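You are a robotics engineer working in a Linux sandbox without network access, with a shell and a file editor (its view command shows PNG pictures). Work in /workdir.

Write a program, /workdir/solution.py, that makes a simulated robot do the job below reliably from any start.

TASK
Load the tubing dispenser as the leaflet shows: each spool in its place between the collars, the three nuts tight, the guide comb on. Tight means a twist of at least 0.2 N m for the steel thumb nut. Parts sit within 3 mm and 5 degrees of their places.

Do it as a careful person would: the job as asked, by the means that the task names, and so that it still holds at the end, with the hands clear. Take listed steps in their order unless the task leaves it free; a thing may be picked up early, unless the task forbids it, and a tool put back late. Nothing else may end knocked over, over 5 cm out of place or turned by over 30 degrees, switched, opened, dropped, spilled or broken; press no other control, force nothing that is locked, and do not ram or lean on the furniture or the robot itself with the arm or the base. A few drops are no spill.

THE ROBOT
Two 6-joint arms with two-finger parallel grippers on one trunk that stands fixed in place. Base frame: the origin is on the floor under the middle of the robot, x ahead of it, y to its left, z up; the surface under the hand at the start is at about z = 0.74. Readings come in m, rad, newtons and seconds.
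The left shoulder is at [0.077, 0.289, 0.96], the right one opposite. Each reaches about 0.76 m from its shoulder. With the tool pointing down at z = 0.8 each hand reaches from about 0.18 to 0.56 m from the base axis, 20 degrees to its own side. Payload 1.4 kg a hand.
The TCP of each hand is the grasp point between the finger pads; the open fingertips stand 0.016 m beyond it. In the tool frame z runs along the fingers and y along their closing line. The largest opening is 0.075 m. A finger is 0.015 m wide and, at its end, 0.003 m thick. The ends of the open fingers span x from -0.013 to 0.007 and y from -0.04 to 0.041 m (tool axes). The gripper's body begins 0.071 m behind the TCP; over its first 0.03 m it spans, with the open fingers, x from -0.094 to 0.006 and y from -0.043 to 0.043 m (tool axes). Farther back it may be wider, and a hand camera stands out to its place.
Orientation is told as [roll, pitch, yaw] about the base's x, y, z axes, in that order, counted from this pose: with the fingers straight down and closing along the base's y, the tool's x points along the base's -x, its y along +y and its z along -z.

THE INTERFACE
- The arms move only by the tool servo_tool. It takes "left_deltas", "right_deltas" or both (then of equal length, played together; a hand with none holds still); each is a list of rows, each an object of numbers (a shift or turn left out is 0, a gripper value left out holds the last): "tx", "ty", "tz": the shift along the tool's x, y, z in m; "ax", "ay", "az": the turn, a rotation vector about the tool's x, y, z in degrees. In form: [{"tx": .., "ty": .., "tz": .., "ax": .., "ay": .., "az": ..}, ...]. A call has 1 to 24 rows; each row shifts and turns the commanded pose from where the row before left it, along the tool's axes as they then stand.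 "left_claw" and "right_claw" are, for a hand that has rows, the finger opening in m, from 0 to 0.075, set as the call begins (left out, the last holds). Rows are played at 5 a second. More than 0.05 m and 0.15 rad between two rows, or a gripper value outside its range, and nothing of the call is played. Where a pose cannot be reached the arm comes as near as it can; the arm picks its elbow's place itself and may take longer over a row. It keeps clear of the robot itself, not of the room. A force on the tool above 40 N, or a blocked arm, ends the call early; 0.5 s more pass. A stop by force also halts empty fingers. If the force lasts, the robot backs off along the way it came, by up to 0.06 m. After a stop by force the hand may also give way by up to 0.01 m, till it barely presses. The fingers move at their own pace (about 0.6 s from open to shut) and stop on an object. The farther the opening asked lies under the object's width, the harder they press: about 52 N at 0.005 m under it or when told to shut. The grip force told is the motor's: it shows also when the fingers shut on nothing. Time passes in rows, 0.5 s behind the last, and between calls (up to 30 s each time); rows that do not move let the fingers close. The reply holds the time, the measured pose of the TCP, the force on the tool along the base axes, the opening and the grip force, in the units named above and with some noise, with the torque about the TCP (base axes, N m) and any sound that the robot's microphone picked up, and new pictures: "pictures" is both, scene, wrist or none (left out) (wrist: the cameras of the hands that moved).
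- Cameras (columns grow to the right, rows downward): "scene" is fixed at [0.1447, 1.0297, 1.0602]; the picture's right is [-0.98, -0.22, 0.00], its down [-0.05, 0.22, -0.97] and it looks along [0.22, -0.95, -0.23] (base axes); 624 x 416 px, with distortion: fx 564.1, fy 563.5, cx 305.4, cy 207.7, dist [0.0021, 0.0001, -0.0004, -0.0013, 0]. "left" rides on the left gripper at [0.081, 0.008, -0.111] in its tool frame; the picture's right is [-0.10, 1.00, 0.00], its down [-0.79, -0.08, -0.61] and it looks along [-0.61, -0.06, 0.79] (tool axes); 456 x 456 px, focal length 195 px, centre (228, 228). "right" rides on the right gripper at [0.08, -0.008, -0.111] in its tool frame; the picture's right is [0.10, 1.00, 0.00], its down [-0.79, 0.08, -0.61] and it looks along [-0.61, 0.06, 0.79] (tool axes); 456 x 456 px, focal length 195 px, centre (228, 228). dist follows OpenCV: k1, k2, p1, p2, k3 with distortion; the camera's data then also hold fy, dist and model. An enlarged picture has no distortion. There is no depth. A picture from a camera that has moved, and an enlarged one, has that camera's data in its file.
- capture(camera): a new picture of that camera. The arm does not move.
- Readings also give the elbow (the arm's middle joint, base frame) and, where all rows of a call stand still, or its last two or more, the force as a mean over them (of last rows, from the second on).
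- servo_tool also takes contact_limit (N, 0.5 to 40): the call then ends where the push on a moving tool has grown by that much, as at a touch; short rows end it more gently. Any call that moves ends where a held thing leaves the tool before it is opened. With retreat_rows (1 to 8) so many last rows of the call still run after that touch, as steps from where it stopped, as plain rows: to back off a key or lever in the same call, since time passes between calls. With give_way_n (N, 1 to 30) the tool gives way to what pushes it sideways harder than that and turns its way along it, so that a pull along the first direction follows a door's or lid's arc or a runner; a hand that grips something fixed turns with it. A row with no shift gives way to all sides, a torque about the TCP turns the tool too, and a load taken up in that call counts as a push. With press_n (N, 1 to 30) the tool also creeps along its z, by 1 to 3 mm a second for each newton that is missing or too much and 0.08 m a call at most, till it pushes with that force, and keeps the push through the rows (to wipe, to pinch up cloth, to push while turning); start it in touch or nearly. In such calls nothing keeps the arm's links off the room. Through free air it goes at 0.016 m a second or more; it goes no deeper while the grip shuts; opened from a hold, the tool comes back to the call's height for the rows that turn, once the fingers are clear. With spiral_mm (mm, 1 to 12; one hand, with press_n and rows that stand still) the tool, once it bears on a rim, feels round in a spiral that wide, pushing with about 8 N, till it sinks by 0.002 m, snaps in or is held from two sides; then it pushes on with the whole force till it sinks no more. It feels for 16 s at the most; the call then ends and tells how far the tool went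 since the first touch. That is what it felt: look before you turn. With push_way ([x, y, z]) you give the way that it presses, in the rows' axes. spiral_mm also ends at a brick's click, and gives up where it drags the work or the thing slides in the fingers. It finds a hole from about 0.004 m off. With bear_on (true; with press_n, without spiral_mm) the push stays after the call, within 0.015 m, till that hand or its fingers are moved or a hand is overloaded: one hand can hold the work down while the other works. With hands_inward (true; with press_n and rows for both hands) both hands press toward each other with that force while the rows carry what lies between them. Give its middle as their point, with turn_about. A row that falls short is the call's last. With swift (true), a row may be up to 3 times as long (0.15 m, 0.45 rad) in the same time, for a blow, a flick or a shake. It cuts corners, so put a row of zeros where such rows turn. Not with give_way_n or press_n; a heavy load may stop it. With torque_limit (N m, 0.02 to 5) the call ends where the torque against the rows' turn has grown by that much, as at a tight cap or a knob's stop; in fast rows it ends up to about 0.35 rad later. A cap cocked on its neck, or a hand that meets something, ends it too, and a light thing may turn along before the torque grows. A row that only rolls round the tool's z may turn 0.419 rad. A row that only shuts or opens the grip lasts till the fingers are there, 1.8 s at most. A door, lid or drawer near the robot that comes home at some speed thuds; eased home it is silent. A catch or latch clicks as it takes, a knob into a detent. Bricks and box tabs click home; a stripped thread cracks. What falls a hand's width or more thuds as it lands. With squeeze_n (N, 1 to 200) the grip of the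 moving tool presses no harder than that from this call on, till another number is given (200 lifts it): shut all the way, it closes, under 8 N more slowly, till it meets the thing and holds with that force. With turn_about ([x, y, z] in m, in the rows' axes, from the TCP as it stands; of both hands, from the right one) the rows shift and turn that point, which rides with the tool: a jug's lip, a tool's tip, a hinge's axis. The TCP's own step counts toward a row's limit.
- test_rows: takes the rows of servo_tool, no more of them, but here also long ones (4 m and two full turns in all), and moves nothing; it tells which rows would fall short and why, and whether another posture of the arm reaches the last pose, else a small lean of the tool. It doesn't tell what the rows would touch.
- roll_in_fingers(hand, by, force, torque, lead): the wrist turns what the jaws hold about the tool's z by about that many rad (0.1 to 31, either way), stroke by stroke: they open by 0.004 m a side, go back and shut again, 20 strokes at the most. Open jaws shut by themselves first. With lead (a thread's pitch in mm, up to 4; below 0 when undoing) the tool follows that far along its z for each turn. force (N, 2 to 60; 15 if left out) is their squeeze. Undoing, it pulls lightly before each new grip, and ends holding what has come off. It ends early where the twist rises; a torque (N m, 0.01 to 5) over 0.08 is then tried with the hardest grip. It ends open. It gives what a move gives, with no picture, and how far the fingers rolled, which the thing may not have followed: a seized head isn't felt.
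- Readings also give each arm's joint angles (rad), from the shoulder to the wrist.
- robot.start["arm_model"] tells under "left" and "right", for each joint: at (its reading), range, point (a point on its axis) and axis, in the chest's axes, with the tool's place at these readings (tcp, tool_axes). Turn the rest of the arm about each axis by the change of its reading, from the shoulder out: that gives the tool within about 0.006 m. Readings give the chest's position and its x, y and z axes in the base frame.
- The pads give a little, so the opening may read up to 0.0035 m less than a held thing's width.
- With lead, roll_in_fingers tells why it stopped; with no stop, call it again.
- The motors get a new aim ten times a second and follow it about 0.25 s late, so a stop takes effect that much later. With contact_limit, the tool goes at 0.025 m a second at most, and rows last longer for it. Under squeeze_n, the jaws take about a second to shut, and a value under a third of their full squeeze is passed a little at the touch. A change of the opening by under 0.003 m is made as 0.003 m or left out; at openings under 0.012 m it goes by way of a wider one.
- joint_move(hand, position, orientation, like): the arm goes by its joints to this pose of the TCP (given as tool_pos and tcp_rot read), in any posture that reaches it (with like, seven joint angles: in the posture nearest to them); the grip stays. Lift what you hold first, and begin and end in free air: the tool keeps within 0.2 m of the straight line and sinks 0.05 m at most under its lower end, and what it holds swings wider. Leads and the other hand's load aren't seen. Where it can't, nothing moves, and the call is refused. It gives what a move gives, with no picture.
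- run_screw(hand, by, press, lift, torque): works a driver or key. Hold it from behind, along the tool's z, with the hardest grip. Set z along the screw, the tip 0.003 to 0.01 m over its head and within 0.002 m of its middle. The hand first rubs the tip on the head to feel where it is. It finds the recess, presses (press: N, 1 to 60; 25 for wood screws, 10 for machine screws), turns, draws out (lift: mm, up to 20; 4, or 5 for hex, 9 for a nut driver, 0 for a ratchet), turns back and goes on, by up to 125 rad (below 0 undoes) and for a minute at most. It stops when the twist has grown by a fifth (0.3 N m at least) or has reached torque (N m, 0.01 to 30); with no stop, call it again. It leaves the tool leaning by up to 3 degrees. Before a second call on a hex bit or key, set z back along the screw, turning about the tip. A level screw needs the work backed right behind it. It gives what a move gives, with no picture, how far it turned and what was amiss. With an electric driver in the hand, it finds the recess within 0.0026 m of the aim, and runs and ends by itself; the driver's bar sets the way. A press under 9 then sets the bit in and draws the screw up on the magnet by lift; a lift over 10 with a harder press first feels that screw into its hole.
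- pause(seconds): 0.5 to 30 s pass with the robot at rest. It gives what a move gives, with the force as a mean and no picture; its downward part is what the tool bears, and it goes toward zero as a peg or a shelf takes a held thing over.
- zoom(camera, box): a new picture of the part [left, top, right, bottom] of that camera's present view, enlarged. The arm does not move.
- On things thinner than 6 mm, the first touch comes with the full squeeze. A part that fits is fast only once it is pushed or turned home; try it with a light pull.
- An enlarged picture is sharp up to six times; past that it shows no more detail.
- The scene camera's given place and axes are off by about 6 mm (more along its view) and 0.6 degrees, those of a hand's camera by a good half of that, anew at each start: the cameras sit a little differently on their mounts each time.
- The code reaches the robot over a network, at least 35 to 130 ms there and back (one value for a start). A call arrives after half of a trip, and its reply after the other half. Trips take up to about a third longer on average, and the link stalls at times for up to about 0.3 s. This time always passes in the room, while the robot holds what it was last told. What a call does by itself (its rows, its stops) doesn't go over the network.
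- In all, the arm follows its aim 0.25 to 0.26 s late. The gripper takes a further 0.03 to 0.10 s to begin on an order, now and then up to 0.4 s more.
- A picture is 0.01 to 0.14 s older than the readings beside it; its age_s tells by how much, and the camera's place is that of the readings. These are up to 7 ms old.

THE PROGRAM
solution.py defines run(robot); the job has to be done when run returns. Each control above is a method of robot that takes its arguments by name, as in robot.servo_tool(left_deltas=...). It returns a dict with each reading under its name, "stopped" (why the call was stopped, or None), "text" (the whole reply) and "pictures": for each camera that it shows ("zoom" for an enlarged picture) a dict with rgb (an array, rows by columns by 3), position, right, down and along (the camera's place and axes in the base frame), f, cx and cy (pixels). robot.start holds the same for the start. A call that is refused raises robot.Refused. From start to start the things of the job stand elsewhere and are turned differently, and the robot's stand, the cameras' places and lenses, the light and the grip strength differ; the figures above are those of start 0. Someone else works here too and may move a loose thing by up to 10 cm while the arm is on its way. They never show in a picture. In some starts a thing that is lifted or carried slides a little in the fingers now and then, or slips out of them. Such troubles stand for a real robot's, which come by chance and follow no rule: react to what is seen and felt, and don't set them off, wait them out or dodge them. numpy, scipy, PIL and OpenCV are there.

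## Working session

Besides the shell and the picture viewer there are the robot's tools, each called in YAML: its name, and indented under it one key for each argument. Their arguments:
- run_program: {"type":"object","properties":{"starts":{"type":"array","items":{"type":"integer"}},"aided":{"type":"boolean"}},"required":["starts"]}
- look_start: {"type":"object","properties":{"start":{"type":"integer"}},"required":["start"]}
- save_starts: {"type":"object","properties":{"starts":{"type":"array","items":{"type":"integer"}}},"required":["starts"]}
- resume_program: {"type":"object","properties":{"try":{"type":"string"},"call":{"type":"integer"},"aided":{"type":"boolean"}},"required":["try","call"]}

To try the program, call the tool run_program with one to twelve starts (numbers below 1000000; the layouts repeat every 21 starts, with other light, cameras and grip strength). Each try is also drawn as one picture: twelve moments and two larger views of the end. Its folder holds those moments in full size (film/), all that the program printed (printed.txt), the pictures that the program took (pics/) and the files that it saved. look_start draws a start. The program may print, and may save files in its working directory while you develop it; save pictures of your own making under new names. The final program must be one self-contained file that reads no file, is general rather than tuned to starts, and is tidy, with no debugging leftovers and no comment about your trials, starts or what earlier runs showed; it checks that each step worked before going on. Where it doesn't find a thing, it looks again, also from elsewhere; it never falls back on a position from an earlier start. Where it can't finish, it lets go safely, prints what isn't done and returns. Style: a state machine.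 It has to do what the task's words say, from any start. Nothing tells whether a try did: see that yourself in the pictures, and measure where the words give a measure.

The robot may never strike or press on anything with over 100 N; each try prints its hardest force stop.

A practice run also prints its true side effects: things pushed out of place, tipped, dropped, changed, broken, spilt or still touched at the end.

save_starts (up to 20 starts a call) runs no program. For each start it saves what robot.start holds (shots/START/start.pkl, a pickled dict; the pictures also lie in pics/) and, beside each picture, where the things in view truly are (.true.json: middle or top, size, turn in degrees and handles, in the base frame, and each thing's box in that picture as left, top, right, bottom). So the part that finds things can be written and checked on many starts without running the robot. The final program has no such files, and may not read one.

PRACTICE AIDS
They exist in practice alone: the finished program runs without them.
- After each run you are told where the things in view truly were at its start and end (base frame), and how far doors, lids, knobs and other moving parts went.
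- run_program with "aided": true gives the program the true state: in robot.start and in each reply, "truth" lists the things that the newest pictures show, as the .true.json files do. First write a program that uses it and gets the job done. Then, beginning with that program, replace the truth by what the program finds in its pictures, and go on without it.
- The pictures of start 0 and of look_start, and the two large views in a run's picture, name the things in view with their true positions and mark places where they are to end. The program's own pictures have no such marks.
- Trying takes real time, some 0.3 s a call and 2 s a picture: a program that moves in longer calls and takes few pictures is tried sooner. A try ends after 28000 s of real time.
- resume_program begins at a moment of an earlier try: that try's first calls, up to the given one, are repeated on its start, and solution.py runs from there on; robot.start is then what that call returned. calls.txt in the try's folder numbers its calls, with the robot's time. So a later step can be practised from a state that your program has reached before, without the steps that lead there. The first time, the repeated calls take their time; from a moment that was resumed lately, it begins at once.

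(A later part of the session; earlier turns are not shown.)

```bash
cd /workdir; cat src/a_geometry.py src/b_shapes.py
```

```text
"""Loads the tubing dispenser as its leaflet shows.

The arms are soft and their readings are degrees off, so all fine work is steered by the hand
cameras: one Kalman filter holds the errors of both arms and the poses of all things, and is
corrected by fitting the things' edges to each picture. A state machine takes the leaflet's
steps one by one, and checks each before it goes on.
"""
import cv2
import numpy as np

MM = 0.001
DEG = np.pi / 180
UP = np.array([0.0, 0.0, 1.0])
TABLE = 0.74


# ---------------------------------------------------------------- frames (4 x 4 matrices)

def rot(vector):
    return cv2.Rodrigues(np.array(vector, float))[0]


def rotvec(matrix):
    return cv2.Rodrigues(np.ascontiguousarray(matrix[:3, :3]))[0].ravel()


def frame(place=(0, 0, 0), axes=np.eye(3)):
    pose = np.eye(4)
    pose[:3, :3], pose[:3, 3] = axes, place
    return pose


def standing(x, y, z, yaw=0.0):
    return frame((x, y, z), rot(UP * yaw))


def inverse(pose):
    return frame(-pose[:3, 3] @ pose[:3, :3], pose[:3, :3].T)


def transform(pose, points):
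    return np.asarray(points) @ pose[:3, :3].T + pose[:3, 3]


def shifted(pose, shift):
    return frame(pose[:3, 3] + shift, pose[:3, :3])


def lifted(pose, height):
    return shifted(pose, UP * height)


def turned(pose, vector, about):
    turn = rot(vector)
    return frame(about + turn @ (pose[:3, 3] - about), turn @ pose[:3, :3])


def between(first, last, part):
    turn = rotvec(first[:3, :3].T @ last[:3, :3])
    return frame(first[:3, 3] + part * (last[:3, 3] - first[:3, 3]), first[:3, :3] @ rot(part * turn))


def gap(first, last):
    """Distance and angle between two poses."""
    return length(last[:3, 3] - first[:3, 3]), length(rotvec(first[:3, :3].T @ last[:3, :3]))


def length(vector):
    return float(np.linalg.norm(vector))


def wrap(angle, period=2 * np.pi):
    return (angle + period / 2) % period - period / 2


def yaw_of(pose):
    return np.arctan2(-pose[0, 1], pose[1, 1])


def lean_of(pose):
    return np.arccos(np.clip(pose[2, 2], -1, 1))


def hand_axes(yaw, tilt):
    """Tool axes with a level closing line and the fingers tilted from straight down toward yaw."""
    return rot(UP * yaw) @ rot((0, -tilt, 0)) @ np.diag([-1.0, 1.0, -1.0])


def twists(points, axes):
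    """Velocity at the origin and spin (6 x n) of unit turns about these axes through these points."""
    return np.concatenate([np.cross(points, axes), axes], axis=-1).T


def free_twists(pose, axes):
    """Twists of the shifts along, and the turns about, these axes at the origin of pose."""
    return np.hstack([np.vstack([axes, np.zeros((3, 3))]), twists(pose[:3, 3], axes.T)])


# ---------------------------------------------------------------- kinematics of one arm

SHOULDER = np.array([0.06, 0.3, 0.96])
SHOULDER_OUT, UPPER_ARM, FOREARM, WRIST, ELBOW_BEND = 0.02, 0.264, 0.2522, 0.0741, 0.2402
WRIST_TO_TCP = np.array([0.0439, 0.0, 0.1662])
LOWEST = np.array([-2.583, -1.536, 0.035, -1.536, 0.035, -2.059])
HIGHEST = np.array([3.019, 2.059, 3.054, 1.536, 3.107, 2.059])
LINK_WEIGHTS = np.array([13.7, 9.8, 4.4, 3.9, 5.9])


def arm_plane(azimuth):
    cos, sin = np.cos(azimuth), np.sin(azimuth)
    return np.array([cos, sin, 0.0]), np.array([-sin, cos, 0.0])


def forward(q, side):
    """Tool pose, and a point on and the direction of each joint's axis; side is 1 on the left."""
    out, across = arm_plane(-side * q[0])

    def ray(angle):
        return np.sin(angle) * out + np.cos(angle) * UP

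    root = SHOULDER * (1, side, 1)
    shoulder = root + SHOULDER_OUT * out
    elbow = shoulder + UPPER_ARM * ray(q[1])
    knuckle = elbow + FOREARM * ray(q[1] + q[2] - ELBOW_BEND)
    pitch = q[1] + q[2] + q[3]
    wrist = knuckle + WRIST * ray(pitch)
    swing = side * ray(pitch - np.pi / 2)
    axes = (rot(swing * (q[4] - np.pi / 2)) @ np.stack([-side * swing, across, ray(pitch)], 1)
            @ rot(-side * q[5] * UP))
    return (frame(wrist + axes @ WRIST_TO_TCP, axes),
            np.array([root, shoulder, elbow, knuckle, wrist, wrist]),
            np.array([-side * UP, across, across, across, swing, -side * axes[:, 2]]))


def backward(pose, side):
    """Joint angles for a tool pose, and how much farther the arm could stretch."""
    axes = pose[:3, :3]
    wrist = pose[:3, 3] - axes @ WRIST_TO_TCP - SHOULDER * (1, side, 1)
    azimuth = np.arctan2(wrist[1], wrist[0])
    out, across = arm_plane(azimuth)
    pitch = np.arctan2(axes[:, 2] @ out, axes[2, 2]) % (2 * np.pi)
    along, normal = np.sin(pitch) * out + np.cos(pitch) * UP, np.sin(pitch) * UP - np.cos(pitch) * out
    swing = np.arcsin(np.clip(axes[:, 2] @ across, -1, 1))
    far, high = wrist @ out - SHOULDER_OUT - WRIST * np.sin(pitch), wrist[2] - WRIST * np.cos(pitch)
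    span = np.hypot(far, high)
    bend = np.arccos(np.clip((span ** 2 - UPPER_ARM ** 2 - FOREARM ** 2) / (2 * UPPER_ARM * FOREARM), -1, 1))
    raised = np.arctan2(far, high) - np.arctan2(FOREARM * np.sin(bend), UPPER_ARM + FOREARM * np.cos(bend))
    roll = (rot(normal * swing) @ np.stack([-normal, across, along], 1)).T @ axes
    q = np.array([-side * azimuth, raised, bend + ELBOW_BEND, pitch - raised - bend - ELBOW_BEND,
                  np.pi / 2 + side * swing, -side * np.arctan2(roll[1, 0], roll[0, 0])])
    return q, UPPER_ARM + FOREARM - span


def gravity_torques(q, side):
    pose, points, axes = forward(q, side)
    centres = np.vstack([(points[1:4] + points[2:5]) / 2, points[4] + np.outer([0.02, 0.075], pose[:3, 2])])
    levers = centres[None] - points[:, None]
    torques = levers[..., 0] * axes[:, 1:2] - levers[..., 1] * axes[:, :1]
    return (np.triu(torques, -1) * LINK_WEIGHTS).sum(1)


# ---------------------------------------------------------------- shapes

class Drum:
    """An upright cylinder."""

    def __init__(self, radius, low, high, x=0.0, y=0.0, ends=(True, True)):
        self.radius, self.low, self.high = radius * MM, low * MM, high * MM
        self.middle, self.ends = np.array([x, y]) * MM, ends

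    def outlines(self, eye):
        lines = [circle(self.radius, z, *self.middle) for z, seen in zip((self.low, self.high), self.ends) if seen]
        away = eye[:2] - self.middle
        if length(away) > self.radius:
            for sign in (-1, 1):
                angle = np.arctan2(away[1], away[0]) + sign * np.arccos(self.radius / length(away))
                x, y = self.middle + self.radius * np.array([np.cos(angle), np.sin(angle)])
                lines.append(straight((x, y, self.low), (x, y, self.high), (np.cos(angle), np.sin(angle), 0)))
        return lines

    def hides(self, points, eye, grow):
        start, way = points[:, :2] - self.middle, eye - points
        a, b = (way[:, :2] ** 2).sum(1) + 1e-12, (start * way[:, :2]).sum(1)
        root = np.sqrt(np.maximum(b * b - a * ((start ** 2).sum(1) - (self.radius + grow) ** 2), 0))
        caps = np.sort((np.array([self.low - grow, self.high + grow]) - points[:, 2]) / (way[:, 2] + 1e-12), 0)
        return np.maximum((-b - root) / a, caps[0]).clip(0) < np.minimum((-b + root) / a, caps[1]).clip(None, 1)

    def distance(self, points):
        sideways = np.linalg.norm(points[:, :2] - self.middle, axis=1) - self.radius
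        return outside(np.stack([sideways, np.maximum(self.low - points[:, 2], points[:, 2] - self.high)], 1))


class Block:
    """A convex solid, given by its faces' outward normals and their distances from the origin."""

    def __init__(self, normals, offsets):
        scale = np.linalg.norm(normals, axis=1)
        self.normals, self.offsets = np.array(normals) / scale[:, None], np.array(offsets) * MM / scale

    def outlines(self, eye):
        return []

    def hides(self, points, eye, grow):
        rate = (eye - points) @ self.normals.T + 1e-12
        crossing = (self.offsets + grow[:, None] - points @ self.normals.T) / rate
        return np.where(rate < 0, crossing, 0).max(1).clip(0) < np.where(rate > 0, crossing, 1).min(1).clip(None, 1)

    def distance(self, points):
        return outside(points @ self.normals.T - self.offsets)


class Box(Block):
    """A box. If its edges are rounded, only its contour is sought; a tint is the colour that ends there."""

    def __init__(self, xs, ys, zs, rounding=0.0, tint=None):
        self.limits, self.rounding, self.tint = np.array([xs, ys, zs]) * MM, rounding * MM, tint
        offsets = np.array([-xs[0], -ys[0], -zs[0], xs[1], ys[1], zs[1]])
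        super().__init__(np.vstack([-np.eye(3), np.eye(3)]), offsets - 0.3 * rounding)

    def outlines(self, eye):
        lines, core = [], self.limits + (self.rounding, -self.rounding)
        for along, a, b in ((0, 1, 2), (1, 2, 0), (2, 0, 1)):
            for i, j in ((0, 0), (0, 1), (1, 0), (1, 1)):
                ends, out = np.zeros((2, 3)), np.zeros(3)
                ends[:, along], ends[:, a], ends[:, b] = core[along], core[a, i], core[b, j]
                out[a], out[b] = 2 * i - 1, 2 * j - 1
                facing = np.count_nonzero((eye - ends[0]) * out > 0)
                if facing == 1 or (facing == 2 and not self.rounding):
                    normal = np.cross(eye - ends[0], np.eye(3)[along])
                    normal *= np.sign(normal @ out) / length(normal)
                    lines.append(straight(*ends + self.rounding * normal, out, self.tint))
        return lines


def outside(excesses):
    return np.linalg.norm(excesses.clip(0), axis=1) + excesses.max(1).clip(None, 0)


def line(points, tangents, outward, tint=None):
    """Edge samples as rows of: point, tangent, outward direction, colour that falls off outward."""
    columns = points, tangents, outward, (0, 0, 0) if tint is None else tint
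    return np.hstack([np.broadcast_to(column, points.shape) for column in columns])


def circle(radius, z, x=0.0, y=0.0):
    angles = np.linspace(0, 2 * np.pi, int(16 + 1.4 * radius / MM), endpoint=False)
    outward = np.stack([np.cos(angles), np.sin(angles), 0 * angles], 1)
    return line((x, y, z) + radius * outward, np.cross(UP, outward), outward)


def straight(start, end, outward, tint=None):
    span = np.subtract(end, start)
    count = int(np.clip(length(span) / (2.5 * MM), 2, 40))
    return line(start + np.outer((np.arange(count) + 0.5) / count, span), span / length(span), outward, tint)


def lattice(*spans):
    """Points on the faces of a box whose spans are given in mm."""
    ticks = [np.linspace(low, high, int((high - low) / 8) + 2) for low, high in spans]
    points = np.stack(np.meshgrid(*ticks), -1).reshape(-1, 3)
    return points[((points == points.min(0)) | (points == points.max(0))).any(1)] * MM


class Shape:
    """Solids and further edges (holes, printed rings), about the middle of the thing's underside."""

    def __init__(self, solids, marks=(), width=0, height=0, reach=None):
        self.solids, self.marks = solids, list(marks)
        self.width, self.height = width * MM, height * MM
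        self.round = reach is None
        self.reach = self.width / 2 if self.round else reach * MM
        if self.round:
            self.skin = np.vstack([circle(self.reach, z)[::2, :3] for z in (0, self.height / 2, self.height)])
        else:
            self.skin = lattice((-width / 2, width / 2), (-reach, reach), (0, height))

    def outlines(self, eye):
        return [edge for solid in self.solids for edge in solid.outlines(eye)] + self.marks


def holes(radius, height, ys=(0,)):
    return [circle(radius * MM, z * MM, 0, y * MM) for y in ys for z in (0, height)]


def collar(width, height):
    return Shape([Drum(width / 2, 0.7, height - 0.7)], holes(8, height) + holes(width / 2 - 0.7, height), width, height)


def finger_solids(opening):
    """The fingers and the gripper's body in the tool's frame."""
    half = opening / 2 / MM
    solids = [Box((-100, 14), (-70, 70), (-100, -52))]
    for s in (-1, 1):
        sides = [(0, -s, 0), (1, 0, 0.11), (-1, 0, 0.66), (0, 0, 1), (0, 0, -1)]
        solids.append(Block(sides + [(0, s, 0.09)], [-half, 7.7, 18.2, 16, 15, half + 4.3]))
        solids.append(Block(sides + [(0, s, 0.42)], [-half, 8, 18.2, -15, 60, half - 0.7]))
    return solids


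def finger_skin(opening):
    """Points on the fingers in the tool's frame."""
    return np.array([(x, sign * (opening / 2 / MM + y), z) for z in np.linspace(-56, 16, 10)
                     for x in np.linspace(0.66 * z - 18.2, 7.7 - 0.11 * z, 3 + int((16 - z) / 10))
                     for y in (0, max(4.3 - 0.09 * z, -0.7 - 0.42 * z)) for sign in (-1, 1)]) * MM


def finger_shape(opening):
    """The outline of the fingers' ends as the hand's camera sees it."""
    corners = np.array([(-31.4, 0, -20.2), (-7.9, 0, 15.65), (5.85, 0, 15.9), (5.85, 2.87, 15.9),
                        (9.3, 5.6, -15.5), (10.4, 10.9, -31.2)]) * MM + (0, opening / 2, 0)
    marks = []
    for mirror in ((1, -1, 1), (1, 1, 1)):
        for start, end, outward in zip(corners, corners[1:], ((0, -1, 0), (0, -1, 0), UP, (0, 1, 0), (0, 1, 0))):
            trim = 0.15 * (end - start)
            marks.append(straight((start + trim) * mirror, (end - trim) * mirror, np.multiply(outward, mirror), DARK))
    return Shape([], marks, reach=60)


BODY_SKIN = np.vstack([lattice((-96, 12), (-48, 48), (-105, -55)), lattice((-78, -10), (-34, 34), (-200, -105))[::2],
                       lattice((12, 66), (-10, 10), (-120, -104)),
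                       transform(frame((0.081, 0, -0.11), rot((0, -38 * DEG, 0))), lattice((-15, 15), (-24, 24), (-18, 12)))])
BLUISH, REDDISH, DARK = (-0.9, 0, 0.9), (0.9, -0.9, 0), (-0.58, -0.58, -0.58)
RODS = (88, 0, -88)
PLATE_TOP, ROD_SHOULDER, ROD_TOP = 12, 127, 146.5
PIN_X, PIN_YS, PIN_TOP = -50, (110, -110), 23.5
TEETH = [group + offset for group in (70, 0, -70) for offset in (-13, 0, 13)]

BASE = Shape(
    [Box((-65.3, 45.6), (-129.6, 129.6), (0.6, PLATE_TOP), 2, BLUISH)]
    + [Drum(5.85, PLATE_TOP, ROD_SHOULDER - 1.5, y=y, ends=(False, True)) for y in RODS]
    + [Drum(3.8, ROD_SHOULDER - 1, ROD_TOP - 2.5, y=y, ends=(False, False)) for y in RODS]
    + [Drum(3, PLATE_TOP, PIN_TOP - 1.5, PIN_X, y, ends=(True, False)) for y in PIN_YS],
    [circle(2.95 * MM, (ROD_TOP - 0.2) * MM, 0, y * MM) for y in RODS]
    + [circle(2 * MM, PIN_TOP * MM, PIN_X * MM, y * MM) for y in PIN_YS], 110, ROD_TOP, reach=146)
SPOOL = Shape([Drum(28, 34, 36), Drum(26.5, 2, 34, ends=(False, False)), Drum(28, 0, 2)],
              holes(8, 36) + holes(23.5, 36) + holes(26.9, 36), 56, 36)
NUT = Shape([Drum(12.5, 5, 15, ends=(False, True)), Drum(8, 0, 5, ends=(False, False))], holes(4.35, 15), 26, 15)
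BAR = Shape([Box((-13, 13), (-108, 108), (0, 12))], holes(4.7, 12, RODS), 26, 12, reach=109)
COMB = Shape([Box((-8, 8), (-120, 120), (0, 12), 0.4, REDDISH)]
             + [Box((-4, 4), (y - 2.9, y + 2.9), (11, 30), 1) for y in TEETH],
             holes(3.6, 12, PIN_YS), 16, 30, reach=121)
PLATFORM = Shape([Box((-200, 172), (-445, 445), (790, 865))], reach=480)
SHAPES = {"base": BASE, "brass collar": collar(26, 12), "spacer": collar(28, 18), "white collar": collar(32, 12),
          "spool": SPOOL, "nut": NUT, "bar": BAR, "comb": COMB}
```

```bash
cd /workdir; cat src/c_belief.py src/d_vision.py
```

```text
# ---------------------------------------------------------------- what is believed of arms and things

class Belief:
    """The joint covariance of the errors of all members: arms and things."""

    def __init__(self):
        self.cov, self.members = np.zeros((0, 0)), []

    def enrol(self, member, sigmas):
        known = len(self.cov)
        self.cov = np.pad(self.cov, (0, len(sigmas)))
        self.members.append(member)
        member.index = np.arange(known, len(self.cov))
        self.renew(member.index, sigmas)

    def renew(self, index, sigmas, keep=0.0):
        """Lets these errors keep only a part of what is known of them, and adds this much doubt."""
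        self.cov[index, :] *= keep
        self.cov[:, index] *= keep
        self.cov[index, index] += np.square(sigmas)

    def correct(self, step):
        for member in self.members:
            member.correct(step[member.index])


RESTING = np.array([4 * MM, 4 * MM, 0.15 * MM, 0.05 * DEG, 0.05 * DEG, 2 * DEG])


class Thing:
    """A rigid thing; its pose is told in the robot's frame, or in that of the arm or thing that holds it."""

    def __init__(self, belief, kind, shape, colour=None):
        self.belief, self.kind, self.shape, self.colour = belief, kind, shape, colour
        self.pose, self.holder, self.known = np.eye(4), None, False
        belief.enrol(self, RESTING)

    def settle(self, pose, sigmas=RESTING, holder=None):
        self.pose = pose if holder is None else inverse(holder.world()) @ pose
        self.holder, self.known = holder, True
        self.belief.renew(self.index, sigmas)

    def doubt(self, sigmas):
        self.belief.renew(self.index, sigmas, keep=1.0)

    def correct(self, step):
        self.pose = frame(self.pose[:3, 3] + step[:3], rot(step[3:]) @ self.pose[:3, :3])

    def world(self):
        return self.pose if self.holder is None else self.holder.world() @ self.pose

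    def place(self):
        return self.world()[:3, 3]

    def skin(self):
        return transform(self.world(), self.shape.skin)

    def distance(self, points):
        local = transform(inverse(self.world()), points)
        return min(solid.distance(local).min() for solid in self.shape.solids)

    def twists(self):
        """How the thing moves with each error of the belief."""
        if self.holder is None:
            matrix, axes = np.zeros((6, len(self.belief.cov))), np.eye(3)
        else:
            matrix, axes = self.holder.twists(), self.holder.world()[:3, :3]
        matrix[:, self.index] = free_twists(self.world(), axes)
        return matrix


CAMERA_MOUNTS = {"left": frame((0.0803, 0.008, -0.1103), rot((-0.4964, -0.5476, 1.6018))),
                 "right": frame((0.0807, -0.008, -0.1101), rot((-0.5332, -0.4842, 1.4155)))}
OFFSET, LOCAL, BACKLASH, SAG, STAND, MOUNT = (slice(6 * i, 6 * i + 6) for i in range(6))
LOCAL_SIGMA = 0.09 * DEG
USUAL_ERRORS = np.concatenate([
    np.array([0, 0, 0, 1.5, 0, 0]) * DEG, np.zeros(6), np.array([-15, -4, -1, -3, -9, -6]) * DEG / 100,
    np.array([0, 0.05, 0.05, 0.4, 1, 0]) * DEG, [6 * MM, 0, 0, 0, -0.4 * DEG, 0], np.zeros(6)])
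ERROR_SIGMAS = np.concatenate([
    np.array([0.7, 1, 1, 2.2, 1.6, 1.6]) * DEG, np.full(6, LOCAL_SIGMA), np.full(6, 0.04 * DEG),
    np.array([0.01, 0.05, 0.1, 0.4, 0.6, 0.01]) * DEG,
    [8 * MM, 4 * MM, 4 * MM], [0.4 * DEG] * 3, [3 * MM] * 3, [0.3 * DEG] * 3])


class ArmModel:
    """Where an arm truly is, given its joint readings and the errors learnt so far."""

    def __init__(self, belief, name):
        self.belief, self.name, self.side = belief, name, 1 if name == "left" else -1
        self.errors, self.way = USUAL_ERRORS.copy(), np.zeros(6)
        self.q, self.opening, self.reply = None, 0.075, None
        belief.enrol(self, ERROR_SIGMAS)
        self.fingers = Thing(belief, "fingers", finger_shape(self.opening))

    def read(self, reply):
        q = np.delete(reply[self.name + "_joint angles"], 2)
        pose, points, axes = forward(q, self.side)
        levers = np.cross(axes, pose[:3, 3] - points)
        q += levers @ np.linalg.solve(levers.T @ levers + 0.01 * np.eye(3), reply[self.name + "_tool_pos"] - pose[:3, 3])
        if self.q is not None and np.abs(q - self.q).max() > 0.0025:
            keep = 0.9 * np.exp(-length(q - self.q) / 0.6)
            self.errors[LOCAL] *= keep
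            self.belief.renew(self.index[LOCAL], np.full(6, LOCAL_SIGMA * np.sqrt(1 - keep ** 2)), keep)
            self.way = np.clip(self.way + (q - self.q) / 0.003, -1, 1)
        self.q, self.opening, self.reply = q, reply[self.name + "_opening"], reply

    def correct(self, step):
        self.errors += step

    def misreading(self, q, way):
        errors = self.errors
        return errors[OFFSET] + errors[LOCAL] + errors[BACKLASH] * way + errors[SAG] * gravity_torques(q, self.side)

    def stand(self):
        errors = self.errors[STAND]
        return turned(frame(errors[:3]), errors[3:], SHOULDER * (1, self.side, 1))

    def world(self):
        return self.stand() @ forward(self.q + self.misreading(self.q, self.way), self.side)[0]

    def hand(self):
        """The pose of the point between the pads."""
        return self.fingers.world()

    def mount(self):
        errors = self.errors[MOUNT]
        return turned(shifted(CAMERA_MOUNTS[self.name], errors[:3]), errors[3:],
                      CAMERA_MOUNTS[self.name][:3, 3] + errors[:3])

    def camera(self):
        return self.world() @ self.mount()

    def solve(self, hand, way=0.0):
        """The readings at which the hand truly has this pose, and the reach to spare."""
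        q, spare = backward(inverse(self.stand()) @ hand @ inverse(self.fingers.pose), self.side)
        q = q - self.misreading(q, way)
        return q, min(spare, 0.15 * (q - LOWEST).min(), 0.15 * (HIGHEST - q).min())

    def twists(self, of_camera=False):
        _, points, axes = forward(self.q + self.misreading(self.q, self.way), self.side)
        joints = twists(points, axes)
        matrix = np.zeros((6, len(self.belief.cov)))
        matrix[:, self.index] = np.hstack([
            joints, joints, joints * self.way, joints * gravity_torques(self.q, self.side),
            free_twists(frame(points[0]), np.eye(3)), free_twists(self.camera(), self.world()[:3, :3]) * of_camera])
        return matrix


# ---------------------------------------------------------------- fitting edges to a picture

def sample(image, pixels):
    pixels = pixels.astype(np.float32).reshape(len(pixels), -1, 2)
    return cv2.remap(image, pixels, None, cv2.INTER_LINEAR, borderMode=cv2.BORDER_REPLICATE)


def gradients(rgb):
    smooth = cv2.GaussianBlur(rgb.astype(np.float32), (0, 0), 0.7)
    return cv2.Scharr(smooth, -1, 1, 0, scale=1 / 32), cv2.Scharr(smooth, -1, 0, 1, scale=1 / 32)


def edge_field(dx, dy):
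    """For each pixel, cosine and sine of twice the edge's direction, scaled by how clear the edge is."""
    xx, yy, xy = (dx * dx).sum(2), (dy * dy).sum(2), (dx * dy).sum(2)
    around = cv2.GaussianBlur(xx + yy, (0, 0), 3)
    return np.dstack([xx - yy, 2 * xy]) / (xx + yy + 0.4 * around + 40)[..., None]


def doubled(normals):
    return np.stack([normals[:, 0] ** 2 - normals[:, 1] ** 2, 2 * normals[:, 0] * normals[:, 1]], 1)


class Edges:
    """The edge samples of some things that a view should show."""

    def __init__(self, view, things, others):
        self.view, self.things = view, things
        eye = view.arm.camera()[:3, 3]
        rows, owners, groups = [], [], []
        for number, thing in enumerate(things):
            for samples in thing.shape.outlines(transform(inverse(thing.world()), eye)):
                rows.append(samples)
                owners += [number] * len(samples)
                groups += [len(rows)] * len(samples)
        self.rows, self.owners = np.vstack(rows), np.array(owners)
        self.project()
        seen = view.shows(self.points, self.pixels, others, things, self.owners)
        groups = np.array(groups)[seen]
        self.rows, self.owners = self.rows[seen], self.owners[seen]
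        self.shares = np.minimum(1, 6 / np.bincount(groups)[groups]) if seen.any() else np.zeros(0)
        self.project()

    def project(self):
        poses = np.array([thing.world() for thing in self.things])[self.owners]
        offsets, tangents, outward = (np.einsum("nij,nj->ni", poses[:, :3, :3], self.rows[:, k:k + 3])
                                      for k in (0, 3, 6))
        self.points = offsets + poses[:, :3, 3]
        self.pixels, self.depths, self.slopes = self.view.project(self.points)
        along = np.einsum("nij,nj->ni", self.slopes, tangents)
        normals = along[:, ::-1] * (1, -1) / (np.linalg.norm(along, axis=1, keepdims=True) + 1e-9)
        inward = np.einsum("ni,nij,nj->n", normals, self.slopes, outward) < 0
        self.normals = np.where(inward[:, None], -normals, normals)

    def jacobian(self, directions):
        """How far each sample moves along its direction in the picture with each error of the belief."""
        push = np.einsum("ni,nij->nj", directions, self.slopes)
        wrenches = np.hstack([push, np.cross(self.points, push)])
        camera = self.view.arm.twists(of_camera=True)
        matrix = np.zeros((len(push), camera.shape[1]))
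        for number in np.unique(self.owners):
            own = self.owners == number
            matrix[own] = wrenches[own] @ (self.things[number].twists() - camera)
        return matrix

    def match(self, reach):
        """For each sample, the distance along its normal to the likeliest edge, and its clearness."""
        steps = np.arange(-reach - 1, reach + 1.01, 0.5)
        pixels = self.pixels[:, None] + steps[:, None] * self.normals[:, None]
        dx, dy = sample(self.view.dx, pixels), sample(self.view.dy, pixels)
        nx, ny = self.normals.T[..., None, None]
        across, along, tints = dx * nx + dy * ny, dy * nx - dx * ny, self.rows[:, None, 9:]
        strength = np.where(tints.any(2), -(across * tints).sum(2) - 0.5 * np.abs((along * tints).sum(2)),
                            np.linalg.norm(across, axis=2) - 0.5 * np.linalg.norm(along, axis=2))
        before, middle, after = strength[:, :-2], strength[:, 1:-1], strength[:, 2:]
        merit = np.sqrt(middle.clip(0)) * np.exp(-0.5 * (steps[1:-1] / reach) ** 2) * (middle >= before) * (middle > after)
        best = np.arange(len(merit)), merit.argmax(1)
        bend = np.minimum(before[best] - 2 * middle[best] + after[best], -1e-6)
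        distances = steps[1:-1][best[1]] + 0.25 * np.clip((before[best] - after[best]) / bend, -1, 1)
        return distances, np.clip((middle[best] - 2) / 10, 0, 1) * (merit[best] > 0)


class View:
    """A picture from a hand's camera, taken with the arm where it now is."""

    def __init__(self, arm, picture):
        self.arm, self.belief = arm, arm.belief
        self.rgb, self.f = np.ascontiguousarray(picture["rgb"]), picture["f"]
        self.centre = np.array([picture["cx"], picture["cy"]]) - 0.5
        self.dx, self.dy = gradients(self.rgb)
        self.field = edge_field(self.dx, self.dy)

    def project(self, points):
        """Pixels and depths of points, and how the pixels change with the points."""
        camera = self.arm.camera()
        local = transform(inverse(camera), points)
        depths = np.maximum(local[:, 2], 1e-3)
        flat = local[:, :2] / depths[:, None]
        slopes = (camera[:3, :2].T - flat[..., None] * camera[:3, 2]) * (self.f / depths)[:, None, None]
        return self.centre + self.f * flat, depths, slopes

    def frames(self, points):
        """Whether a fair part of these points lies in the picture, and they don't look too small."""
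        pixels, depths, _ = self.project(points)
        inside = ((pixels > 0) & (pixels < self.rgb.shape[1::-1])).all(1)
        return inside.mean() > 0.08 and depths.mean() < 2.1 * MM * self.f

    def shows(self, points, pixels, others, things=(), owners=None):
        """Which points lie in the picture, hidden neither by the hand nor by a thing."""
        seen = ((pixels > 3) & (pixels < np.array(self.rgb.shape[1::-1]) - 4)).all(1)
        eye = self.arm.camera()[:3, 3]
        screens = [(thing, thing.shape.solids) for thing in dict.fromkeys([*others, *things])]
        if self.arm.fingers not in things:
            screens.append((self.arm.fingers, finger_solids(self.arm.opening)))
        for thing, solids in screens:
            into = inverse(thing.world())
            local, viewpoint = transform(into, points[seen]), transform(into, eye)
            own = owners[seen] == things.index(thing) if thing in things else np.zeros(len(local), bool)
            grow = np.where(own, -0.3 * MM, 0.7 * MM)
            hidden = np.zeros(len(local), bool)
            for solid in solids:
                hidden |= solid.hides(local, viewpoint, grow)
            seen[seen] = ~hidden
        return seen

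    def search(self, things, others):
        """The correction, within the belief's doubt, that best lays the things' edges on the picture's."""
        edges = Edges(self, things, others)
        root = np.linalg.cholesky(self.belief.cov)
        count = len(edges.rows)
        if count < 8:
            return np.zeros(len(root))
        moves = np.stack([edges.jacobian(np.tile(axis, (count, 1))) @ root for axis in np.eye(2)], 1)
        _, sizes, ways = np.linalg.svd(moves.reshape(2 * count, -1) / np.sqrt(count), full_matrices=False)
        ways, sizes = ways[sizes > 0.4][:6], sizes[sizes > 0.4][:6]
        if not len(ways) or sizes[0] < 1.2:
            return np.zeros(len(root))
        some = np.linspace(0, count - 1, min(count, 250)).astype(int)
        moves, pixels, wanted = (moves[some] @ ways.T).reshape(-1, len(ways)), edges.pixels[some], doubled(edges.normals[some])
        random = np.random.default_rng(0)
        guesses, blur = random.normal(0, 1.4, (6000, len(ways))), np.clip(sizes[0] / 4, 1.5, 5)
        for _ in range(5):
            field = cv2.GaussianBlur(self.field, (0, 0), blur)
            found = sample(field, pixels + (guesses @ moves.T).reshape(len(guesses), -1, 2))
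            merit = np.einsum("gni,ni->g", found, wanted) / len(some) * max(blur, 1.5) - 0.004 * (guesses ** 2).sum(1)
            best = guesses[np.argsort(-merit)[:40]]
            guesses = np.vstack([best, best.repeat(50, 0) + random.normal(0, 1, (2000, len(ways))) * np.minimum(0.6 * blur / sizes, 0.6)])
            blur = max(0.6 * blur, 0.8)
        return root @ ways.T @ best[0]

    def align(self, things, others, total):
        """Gauss-Newton steps from the correction total on; gives the new total, information and scores."""
        prior = np.linalg.inv(self.belief.cov)
        information, edges = prior, None
        for reach in (4, 3, 2.5, 2, 1.5):
            if edges is None or reach == 2.5:
                edges = Edges(self, things, others)
            if len(edges.rows) < 4:
                return total, prior, {thing: (0.0, 0) for thing in things}
            misses, clearness = edges.match(reach)
            jacobian, step = edges.jacobian(edges.normals), np.zeros(len(prior))
            noise = np.hypot(0.5, 0.2 * MM * self.f / edges.depths)
            for _ in range(3):
                left = misses - jacobian @ step
                weights = edges.shares * clearness / noise ** 2 / (1 + (left / np.maximum(noise, reach / 3)) ** 2)
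                information = prior + jacobian.T @ (jacobian * weights[:, None])
                step = np.linalg.solve(information, jacobian.T @ (weights * misses) - prior @ total)
            self.belief.correct(step)
            total = total + step
            edges.project()
        hits = np.sqrt(clearness) * (np.abs(misses - jacobian @ step) < 1.3 * noise)
        self.last = edges, hits
        return total, information, {thing: (hits[own].mean() if own.any() else 0.0, own.sum())
                                    for number, thing in enumerate(things) for own in [edges.owners == number]}

    def fit(self, things, others, sought=()):
        """Corrects the belief by the things that the picture bears out; gives (score, samples) of each."""
        scores = {}
        while things:
            total = np.zeros(len(self.belief.cov))
            sought = [thing for thing in sought if thing in things]
            if sought:
                total = self.search(sought, others)
                self.belief.correct(total)
            total, information, found = self.align(things, others, total)
            scores.update(found)
            if not any(count and score < FAIR_SCORE for score, count in found.values()):
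                cov = np.linalg.inv(information)
                self.belief.cov = (cov + cov.T) / 2
                break
            self.belief.correct(-total)
            things = [thing for thing in things if found[thing][0] >= FAIR_SCORE]
        return scores


FAIR_SCORE = 0.3
```

```bash
cd /workdir; cat src/d_vision2.py src/e_motion.py
```

```text
# ---------------------------------------------------------------- finding things anywhere on the table

AREA = np.array([(0.1, -0.62), (0.86, 0.72)])
TRAY_FLOOR, TRAY_RIM, TABLE_CELL = TABLE + 4 * MM, TABLE + 10 * MM, 5 * MM
SPOOL_HUES = {"red": (351, 20), "orange": (23, 12), "yellow": (52, 17), "green": (130, 40), "blue": (222, 35)}


def ramp(value, zero, one):
    return np.clip((value - zero) / (one - zero), 0, 1)


def hue_saturation_value(rgb):
    return np.moveaxis(cv2.cvtColor(np.atleast_3d(rgb).astype(np.float32), cv2.COLOR_RGB2HSV), 2, 0)


def likeness(rgb, kind):
    """How well each pixel has the colour of the upper face of this kind of thing, from 0 to 1."""
    hue, saturation, value = hue_saturation_value(rgb)

    def near(wanted, within):
        return ramp(np.abs(wrap(hue - wanted, 360)), within + 8, within)

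    if kind == "base":
        return near(218, 25) * ramp(saturation, 0.15, 0.28)
    if kind == "comb":
        return near(0, 10) * ramp(saturation, 0.4, 0.55)
    if kind == "brass collar":
        return near(52, 14) * ramp(saturation, 0.25, 0.45)
    if kind == "table":
        return near(30, 12) * ramp(saturation, 0.08, 0.14) * ramp(saturation, 0.55, 0.48) * ramp(value, 50, 70)
    if kind == "spacer":
        return ramp(value, 115, 85) * ramp(saturation, 0.55, 0.35)
    return ramp(saturation, 0.22, 0.12) * (ramp(value, 60, 100) if kind in ("nut", "bar") else ramp(value, 150, 190))


def cells(size):
    xs, ys = (np.arange(low, high, size) for low, high in AREA.T)
    return np.stack(np.meshgrid(xs, ys, indexing="ij"), -1)


def from_above(view, z, size):
    """The picture as seen from above on the level z: colours, which cells it shows, and their places."""
    places = cells(size)
    camera = view.arm.camera()
    local = (np.dstack([places, np.full(places.shape[:2], z)]) - camera[:3, 3]) @ camera[:3, :3]
    pixels = view.centre + view.f * local[..., :2] / local[..., 2:].clip(0.01)
    coarse = np.dstack(np.meshgrid(*(np.arange(2, side, 4.0) for side in view.rgb.shape[1::-1])))
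    rays = np.dstack([(coarse - view.centre) / view.f, np.ones(coarse.shape[:2])]).reshape(-1, 3)
    clear = view.shows(transform(camera, 0.2 * rays), coarse.reshape(-1, 2), []).reshape(coarse.shape[:2])
    clear = cv2.erode(clear.astype(np.float32), np.ones((3, 3)), borderType=cv2.BORDER_CONSTANT, borderValue=0)
    shown = (sample(clear, pixels / 4 - 0.5) > 0.5) & (local[..., 2] > 0.03) & (local[..., 2] < view.f * 3.2 * MM)
    return sample(view.rgb, pixels), shown, places


def peaks(merit, least, apart):
    tops = np.argwhere((merit > least) & (merit >= cv2.dilate(merit, np.ones((apart, apart)))))
    return sorted(map(tuple, tops), key=lambda cell: -merit[cell])[:10]


def round_candidates(view, kind):
    """Merits and poses of places that show the upper face of a round thing of this kind."""
    shape, size = SHAPES[kind], 1.25 * MM
    rgb, shown, places = from_above(view, TRAY_FLOOR + shape.height, size)
    half = int(shape.reach / size) + 6
    across, down = np.meshgrid(*[np.arange(-half, half + 1.0) * size] * 2)
    radii, twice = np.hypot(across, down), 2 * np.arctan2(down, across)
    bore = 4.2 * MM if kind == "nut" else 7.6 * MM

    def mean_over(image, weights):
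        return cv2.filter2D(image.astype(np.float32), -1, weights.astype(np.float32)) / np.abs(weights).sum()

    field = edge_field(*gradients(rgb)) * shown[..., None]
    rim = np.exp(-0.5 * ((radii - shape.reach) / size) ** 2)
    roundness = (mean_over(field[..., 0], rim * np.cos(twice)) + mean_over(field[..., 1], rim * np.sin(twice)))
    colour = likeness(rgb, kind) * shown
    face = mean_over(colour, (radii > bore + 1.5 * MM) & (radii < min(shape.reach - 1.5 * MM, 21 * MM)))
    around = mean_over(colour, (radii > shape.reach + 2 * MM) & (radii < shape.reach + 5 * MM))
    merit = roundness * np.clip(face - 0.5 * around, 0, 1)
    return [(merit[cell], standing(*places[cell], TRAY_FLOOR)) for cell in peaks(merit, 0.12, half)]


def long_candidates(view, kind):
    """Merits and poses of places that show a long thing of this kind."""
    box, size = SHAPES[kind].solids[0].limits, 2.5 * MM
    rgb, shown, _ = from_above(view, TABLE + box[2, 1], size)
    alike = likeness(rgb, kind)
    votes = ((alike - (likeness(rgb, "table") if kind == "base" else 1 - alike)) * shown).astype(np.float32)
    inner = tuple(int(span / size) | 1 for span in np.ptp(box[1::-1], axis=1))
    outer = tuple(span + 8 for span in inner)
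    side, found, distinct = int(np.hypot(*votes.shape)), [], []
    for yaw in np.arange(-90, 90, 2.0):
        warp = cv2.getRotationMatrix2D((votes.shape[1] / 2, votes.shape[0] / 2), -yaw, 1)
        warp[:, 2] += (side - np.array(votes.shape[::-1])) / 2
        upright = cv2.warpAffine(votes, warp, (side, side))
        inside, whole = (cv2.boxFilter(upright, -1, extent, normalize=False) for extent in (inner, outer))
        merit = 0.65 * inside / np.prod(inner) - 0.35 * (whole - inside) / (np.prod(outer) - np.prod(inner))
        for cell in peaks(merit, 0.4, 15):
            column, row = cv2.invertAffineTransform(warp) @ (*cell[::-1], 1)
            middle = standing(*(AREA[0] + size * np.array([row, column])), TABLE, yaw * DEG)
            found.append((merit[cell], middle @ frame((-box[0].mean(), 0, 0))))
    for merit, pose in sorted(found, key=lambda each: -each[0]):
        if all(gap(pose, other)[0] > 0.05 for _, other in distinct):
            distinct.append((merit, pose))
    return distinct[:3]


def bare_table(view):
    """For each cell of the table, whether the view shows it empty."""
    rgb, shown, _ = from_above(view, TABLE, TABLE_CELL)
    return (likeness(rgb, "table") > 0.5) & shown


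def floor_under(view, pose, shape):
    """The level of what a round thing stands on: the table or a tray."""
    around = transform(pose, circle(shape.reach + 5 * MM, 0)[:, :3])
    bare = likeness(sample(view.rgb, view.project(around)[0]), "table")
    return TABLE if bare.mean() > 0.35 else TRAY_FLOOR


def along_sight(view, pose, level):
    """The pose on this level that looks the same in the view."""
    sight = pose[:3, 3] - view.arm.camera()[:3, 3]
    return shifted(pose, sight * (level - pose[2, 3]) / sight[2])


def spool_colour(view, pose, others):
    """The colour of the tubing on a spool that stands at this pose, or None if too little of it shows."""
    toward = transform(inverse(pose), view.arm.camera()[:3, 3])
    angles, heights = np.meshgrid(np.arctan2(toward[1], toward[0]) + np.linspace(-0.9, 0.9, 9), np.linspace(12, 28, 5))
    points = transform(pose, np.dstack([26.5 * np.cos(angles), 26.5 * np.sin(angles), heights]).reshape(-1, 3) * MM)
    pixels = view.project(points)[0]
    pixels = pixels[view.shows(points, pixels, others)]
    if len(pixels) < 12:
        return None
    hue, saturation, value = hue_saturation_value(sample(view.rgb, pixels))
    shares = {name: np.mean((np.abs(wrap(hue - wanted, 360)) < within) & (saturation > 0.25))
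              for name, (wanted, within) in SPOOL_HUES.items()}
    shares["black"] = np.mean((saturation < 0.25) & (value < 110))
    return next((name for name, share in shares.items() if share > 0.6), None)


def bar_holes_show(view, pose):
    """Whether two of the three holes of a bar at this pose stand out from its face."""
    holes_and_face = [sample(view.rgb, view.project(transform(pose, [(0, (y + beside) * MM, BAR.height) for y in RODS]))[0])
                      for beside in (0, 11, -11)]
    hole, *face = np.array(holes_and_face, float).mean(axis=(2, 3))
    return np.count_nonzero(hole < 0.85 * np.min(face, axis=0)) >= 2


# ---------------------------------------------------------------- moving an arm

class Trouble(Exception):
    """A step went wrong; the state machine decides how to go on."""


ROW_SHIFT, ROW_TURN, CALL_ROWS = 0.048, 0.145, 24
SAFE_HEIGHT = TABLE + (ROD_TOP + 50) * MM
USUAL_BIAS, USUAL_FRICTION, LOAD_FRICTION = np.array([[0, -2, -2, -3.5, 1, 1], [4, 5.7, 10, 11, 6.5, 5], [0, 1.15, 0, 0, 0, 0]]) / 1000
STIFFNESS = np.array([80, 80, 80, 40, 10, 10])
GRIP_POINT = np.array([1, 0, 12]) * MM


def paces(first, last, shift, turn=0.1):
    """For each row, the part of the way from first to last that is done; it begins and ends slowly."""
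    distance, angle = gap(first, last)
    count = int(np.ceil(max(distance / shift, angle / turn))) + 2
    pace = np.minimum(np.minimum(np.arange(count) + 1.0, np.arange(count, 0, -1) - 0.5) / 2.5, 1) ** 1.5
    return np.cumsum(pace) / pace.sum()


class Arm(ArmModel):
    """Moves a hand to true poses. The aim, the joint angles commanded, leads by the lag of friction and load."""

    def __init__(self, robot, belief, name):
        super().__init__(belief, name)
        self.robot, self.bias, self.friction, self.weight = robot, USUAL_BIAS.copy(), USUAL_FRICTION.copy(), 0.0
        self.read(robot.start)
        self.aim = self.q.copy()
        picture = robot.start["pictures"][name]
        self.lens = picture["f"], np.array([picture["cx"], picture["cy"]]), len(picture["rgb"])
        self.fingers.settle(self.world(), [0.5 * MM] * 3 + [0.2 * DEG] * 3, self)

    def play(self, aims, opening=None, **options):
        """Takes the aim through these joint angles, in one row each unless that is too far."""
        rows = []
        for goal in np.clip(aims, LOWEST + (0, 0, 0.3, 0, 0, 0), HIGHEST):
            distance, angle = gap(forward(self.aim, self.side)[0], forward(goal, self.side)[0])
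            for parts in range(int(1.05 * max(distance / ROW_SHIFT, angle / ROW_TURN)) + 1, 0, -1):
                after = self.aim + (goal - self.aim) / parts
                step = inverse(forward(self.aim, self.side)[0]) @ forward(after, self.side)[0]
                values = [*step[:3, 3], *rotvec(step) / DEG]
                rows.append({key: float(value) for key, value in zip(("tx", "ty", "tz", "ax", "ay", "az"), values)})
                self.aim = after
        if opening is not None:
            options[self.name + "_claw"] = float(np.clip(opening, 0, 0.075))
        for first in range(0, len(rows), CALL_ROWS):
            self.read(self.robot.servo_tool(**{self.name + "_deltas": rows[first:first + CALL_ROWS]}, **options))
            if self.reply["stopped"]:
                self.aim = self.q.copy()
                raise Trouble(f"the {self.name} arm was stopped: {self.reply['stopped']}")

    def grip(self, opening, **options):
        self.play([self.aim], opening, **options)

    def reset_aim(self):
        """Makes the commanded pose known again after a stop."""
        self.read(self.robot.joint_move(hand=self.name, position=self.reply[self.name + "_tool_pos"],
                                        orientation=self.reply[self.name + "_tcp_rot"],
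                                        like=self.reply[self.name + "_joint angles"]))
        self.aim = self.q.copy()

    def yielding(self, q, force):
        """How far the aim must lead the joints for the hand to exert this force."""
        pose, points, axes = forward(q, self.side)
        return np.cross(axes, pose[:3, 3] - points) @ force / STIFFNESS

    def lags(self, q):
        """How far the aim must lead the joints to hold them here, and how much more to move them."""
        return (self.bias + self.yielding(q, self.weight * UP),
                self.friction + LOAD_FRICTION * np.abs(gravity_torques(q, self.side)))

    def twist(self):
        """The torque with which the hand turns what it holds clockwise, as seen from above."""
        return self.reply[self.name + "_moment"][2]

    def follow(self, poses, free=True, wait=0, **options):
        """Takes the hand through the poses; free says that nothing is touched, so that the lags can be learnt."""
        q, way, travel = self.q.copy(), self.way.copy(), np.zeros(6)
        bias, friction = self.lags(q)
        pull = np.clip((self.aim - q - bias) / friction, -1.3, 1.3)
        aims = [self.aim] * wait
        for pose in poses:
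            step = self.solve(pose, way)[0] - q
            step *= np.abs(step) > 0.0005
            travel = np.where(step * travel < 0, 0, travel) + step
            way, q, pull = np.clip(way + step / 0.003, -1, 1), q + step, np.where(step, np.sign(step), pull)
            bias, friction = self.lags(q)
            aims.append(q + bias + pull * friction)
        self.play(aims, **options)
        REC.notes.append((REC.n(), self.name, q.copy(), self.q.copy(), self.aim.copy(), pull.copy(), travel.copy(), free, bias, friction, self.opening, REC.load(self), REC.state))
        moved = np.abs(travel) > 0.008
        self.way[moved] = pull[moved]
        if free:
            misses = moved * np.clip(q - self.q, -0.012, 0.012)
            self.bias += 0.2 * misses
            self.friction = np.maximum(self.friction + 0.08 * pull * misses, 0.001)

    def move(self, goal, shift=0.03, **options):
        start = self.hand()
        self.follow([between(start, goal, part) for part in paces(start, goal, shift)], **options)

    def sink(self, depth, **options):
        """Lowers the aim as it is, so that each joint goes on against the same friction."""
        aimed = forward(self.aim, self.side)[0]
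        self.play([backward(lifted(aimed, -depth * part), self.side)[0]
                   for part in paces(aimed, lifted(aimed, depth), 0.007)], **options)

    def land(self, goal, points, within):
        """Comes down on goal, and does so again while these points of the hand miss their places sideways."""
        for tolerance in (*within * 1.15 ** np.arange(7), np.inf):
            self.move(goal, shift=0.01)
            misses = transform(goal, points) - transform(self.hand(), points)
            REC.note("   land", misses[:, :2].ravel() / MM, "high", -misses[:, 2] / MM)
            if np.linalg.norm(misses[:, :2], axis=1).max() < tolerance and np.abs(misses[:, 2]).max() < 2 * MM + tolerance / 2:
                return
            self.move(lifted(goal, 0.012), shift=0.012)

    def route(self, *stops):
        """Poses on a way through these stops on which the joints turn evenly."""
        poses = []
        for first, last in zip(stops, stops[1:]):
            start, end = (backward(pose, self.side)[0] for pose in (first, last))
            poses += [forward(start + part * (end - start), self.side)[0] for part in paces(first, last, 0.036)]
        return poses

    def raised(self, hand):
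        """A pose over this one at a height that clears the rods, drawn in as far as the reach asks."""
        hand = lifted(hand, max(SAFE_HEIGHT - hand[2, 3], 0.02))
        inward = -arm_plane(self.bearing(hand[:3, 3]))[0]
        return next((pose for back in np.arange(0, 0.2, 0.01) for pose in [shifted(hand, back * inward)]
                     if self.solve(pose)[1] > 8 * MM), hand)

    def look(self, points=None, margin=10):
        """A picture; given points, it is enlarged to a square round them."""
        if points is None:
            return View(self, self.robot.capture(camera=self.name)["pictures"][self.name])
        focal, centre, size = self.lens
        local = transform(inverse(self.camera()), points)
        pixels = (centre + focal * local[:, :2] / local[:, 2:].clip(0.02)).clip(0, size)
        side = int(np.clip(np.ptp(pixels, axis=0).max() + 2 * margin, size / 6, size))
        left, top = (int(value) for value in np.clip((pixels.min(0) + pixels.max(0) - side) / 2, 0, size - side))
        return View(self, self.robot.zoom(camera=self.name, box=[left, top, left + side, top + side])["pictures"]["zoom"])

    def gaze(self, target, distance, yaw, tilt):
        """The hand's pose that puts the target this far off in the part of the picture clear of the fingers."""
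        axes = hand_axes(yaw, tilt)
        sight = np.array([-0.13, 0, 0.99])
        return frame(target - axes @ (distance * sight + CAMERA_MOUNTS[self.name][:3, 3]), axes)

    def bearing(self, place):
        return np.arctan2(place[1] - self.side * SHOULDER[1], place[0] - SHOULDER[0])
```

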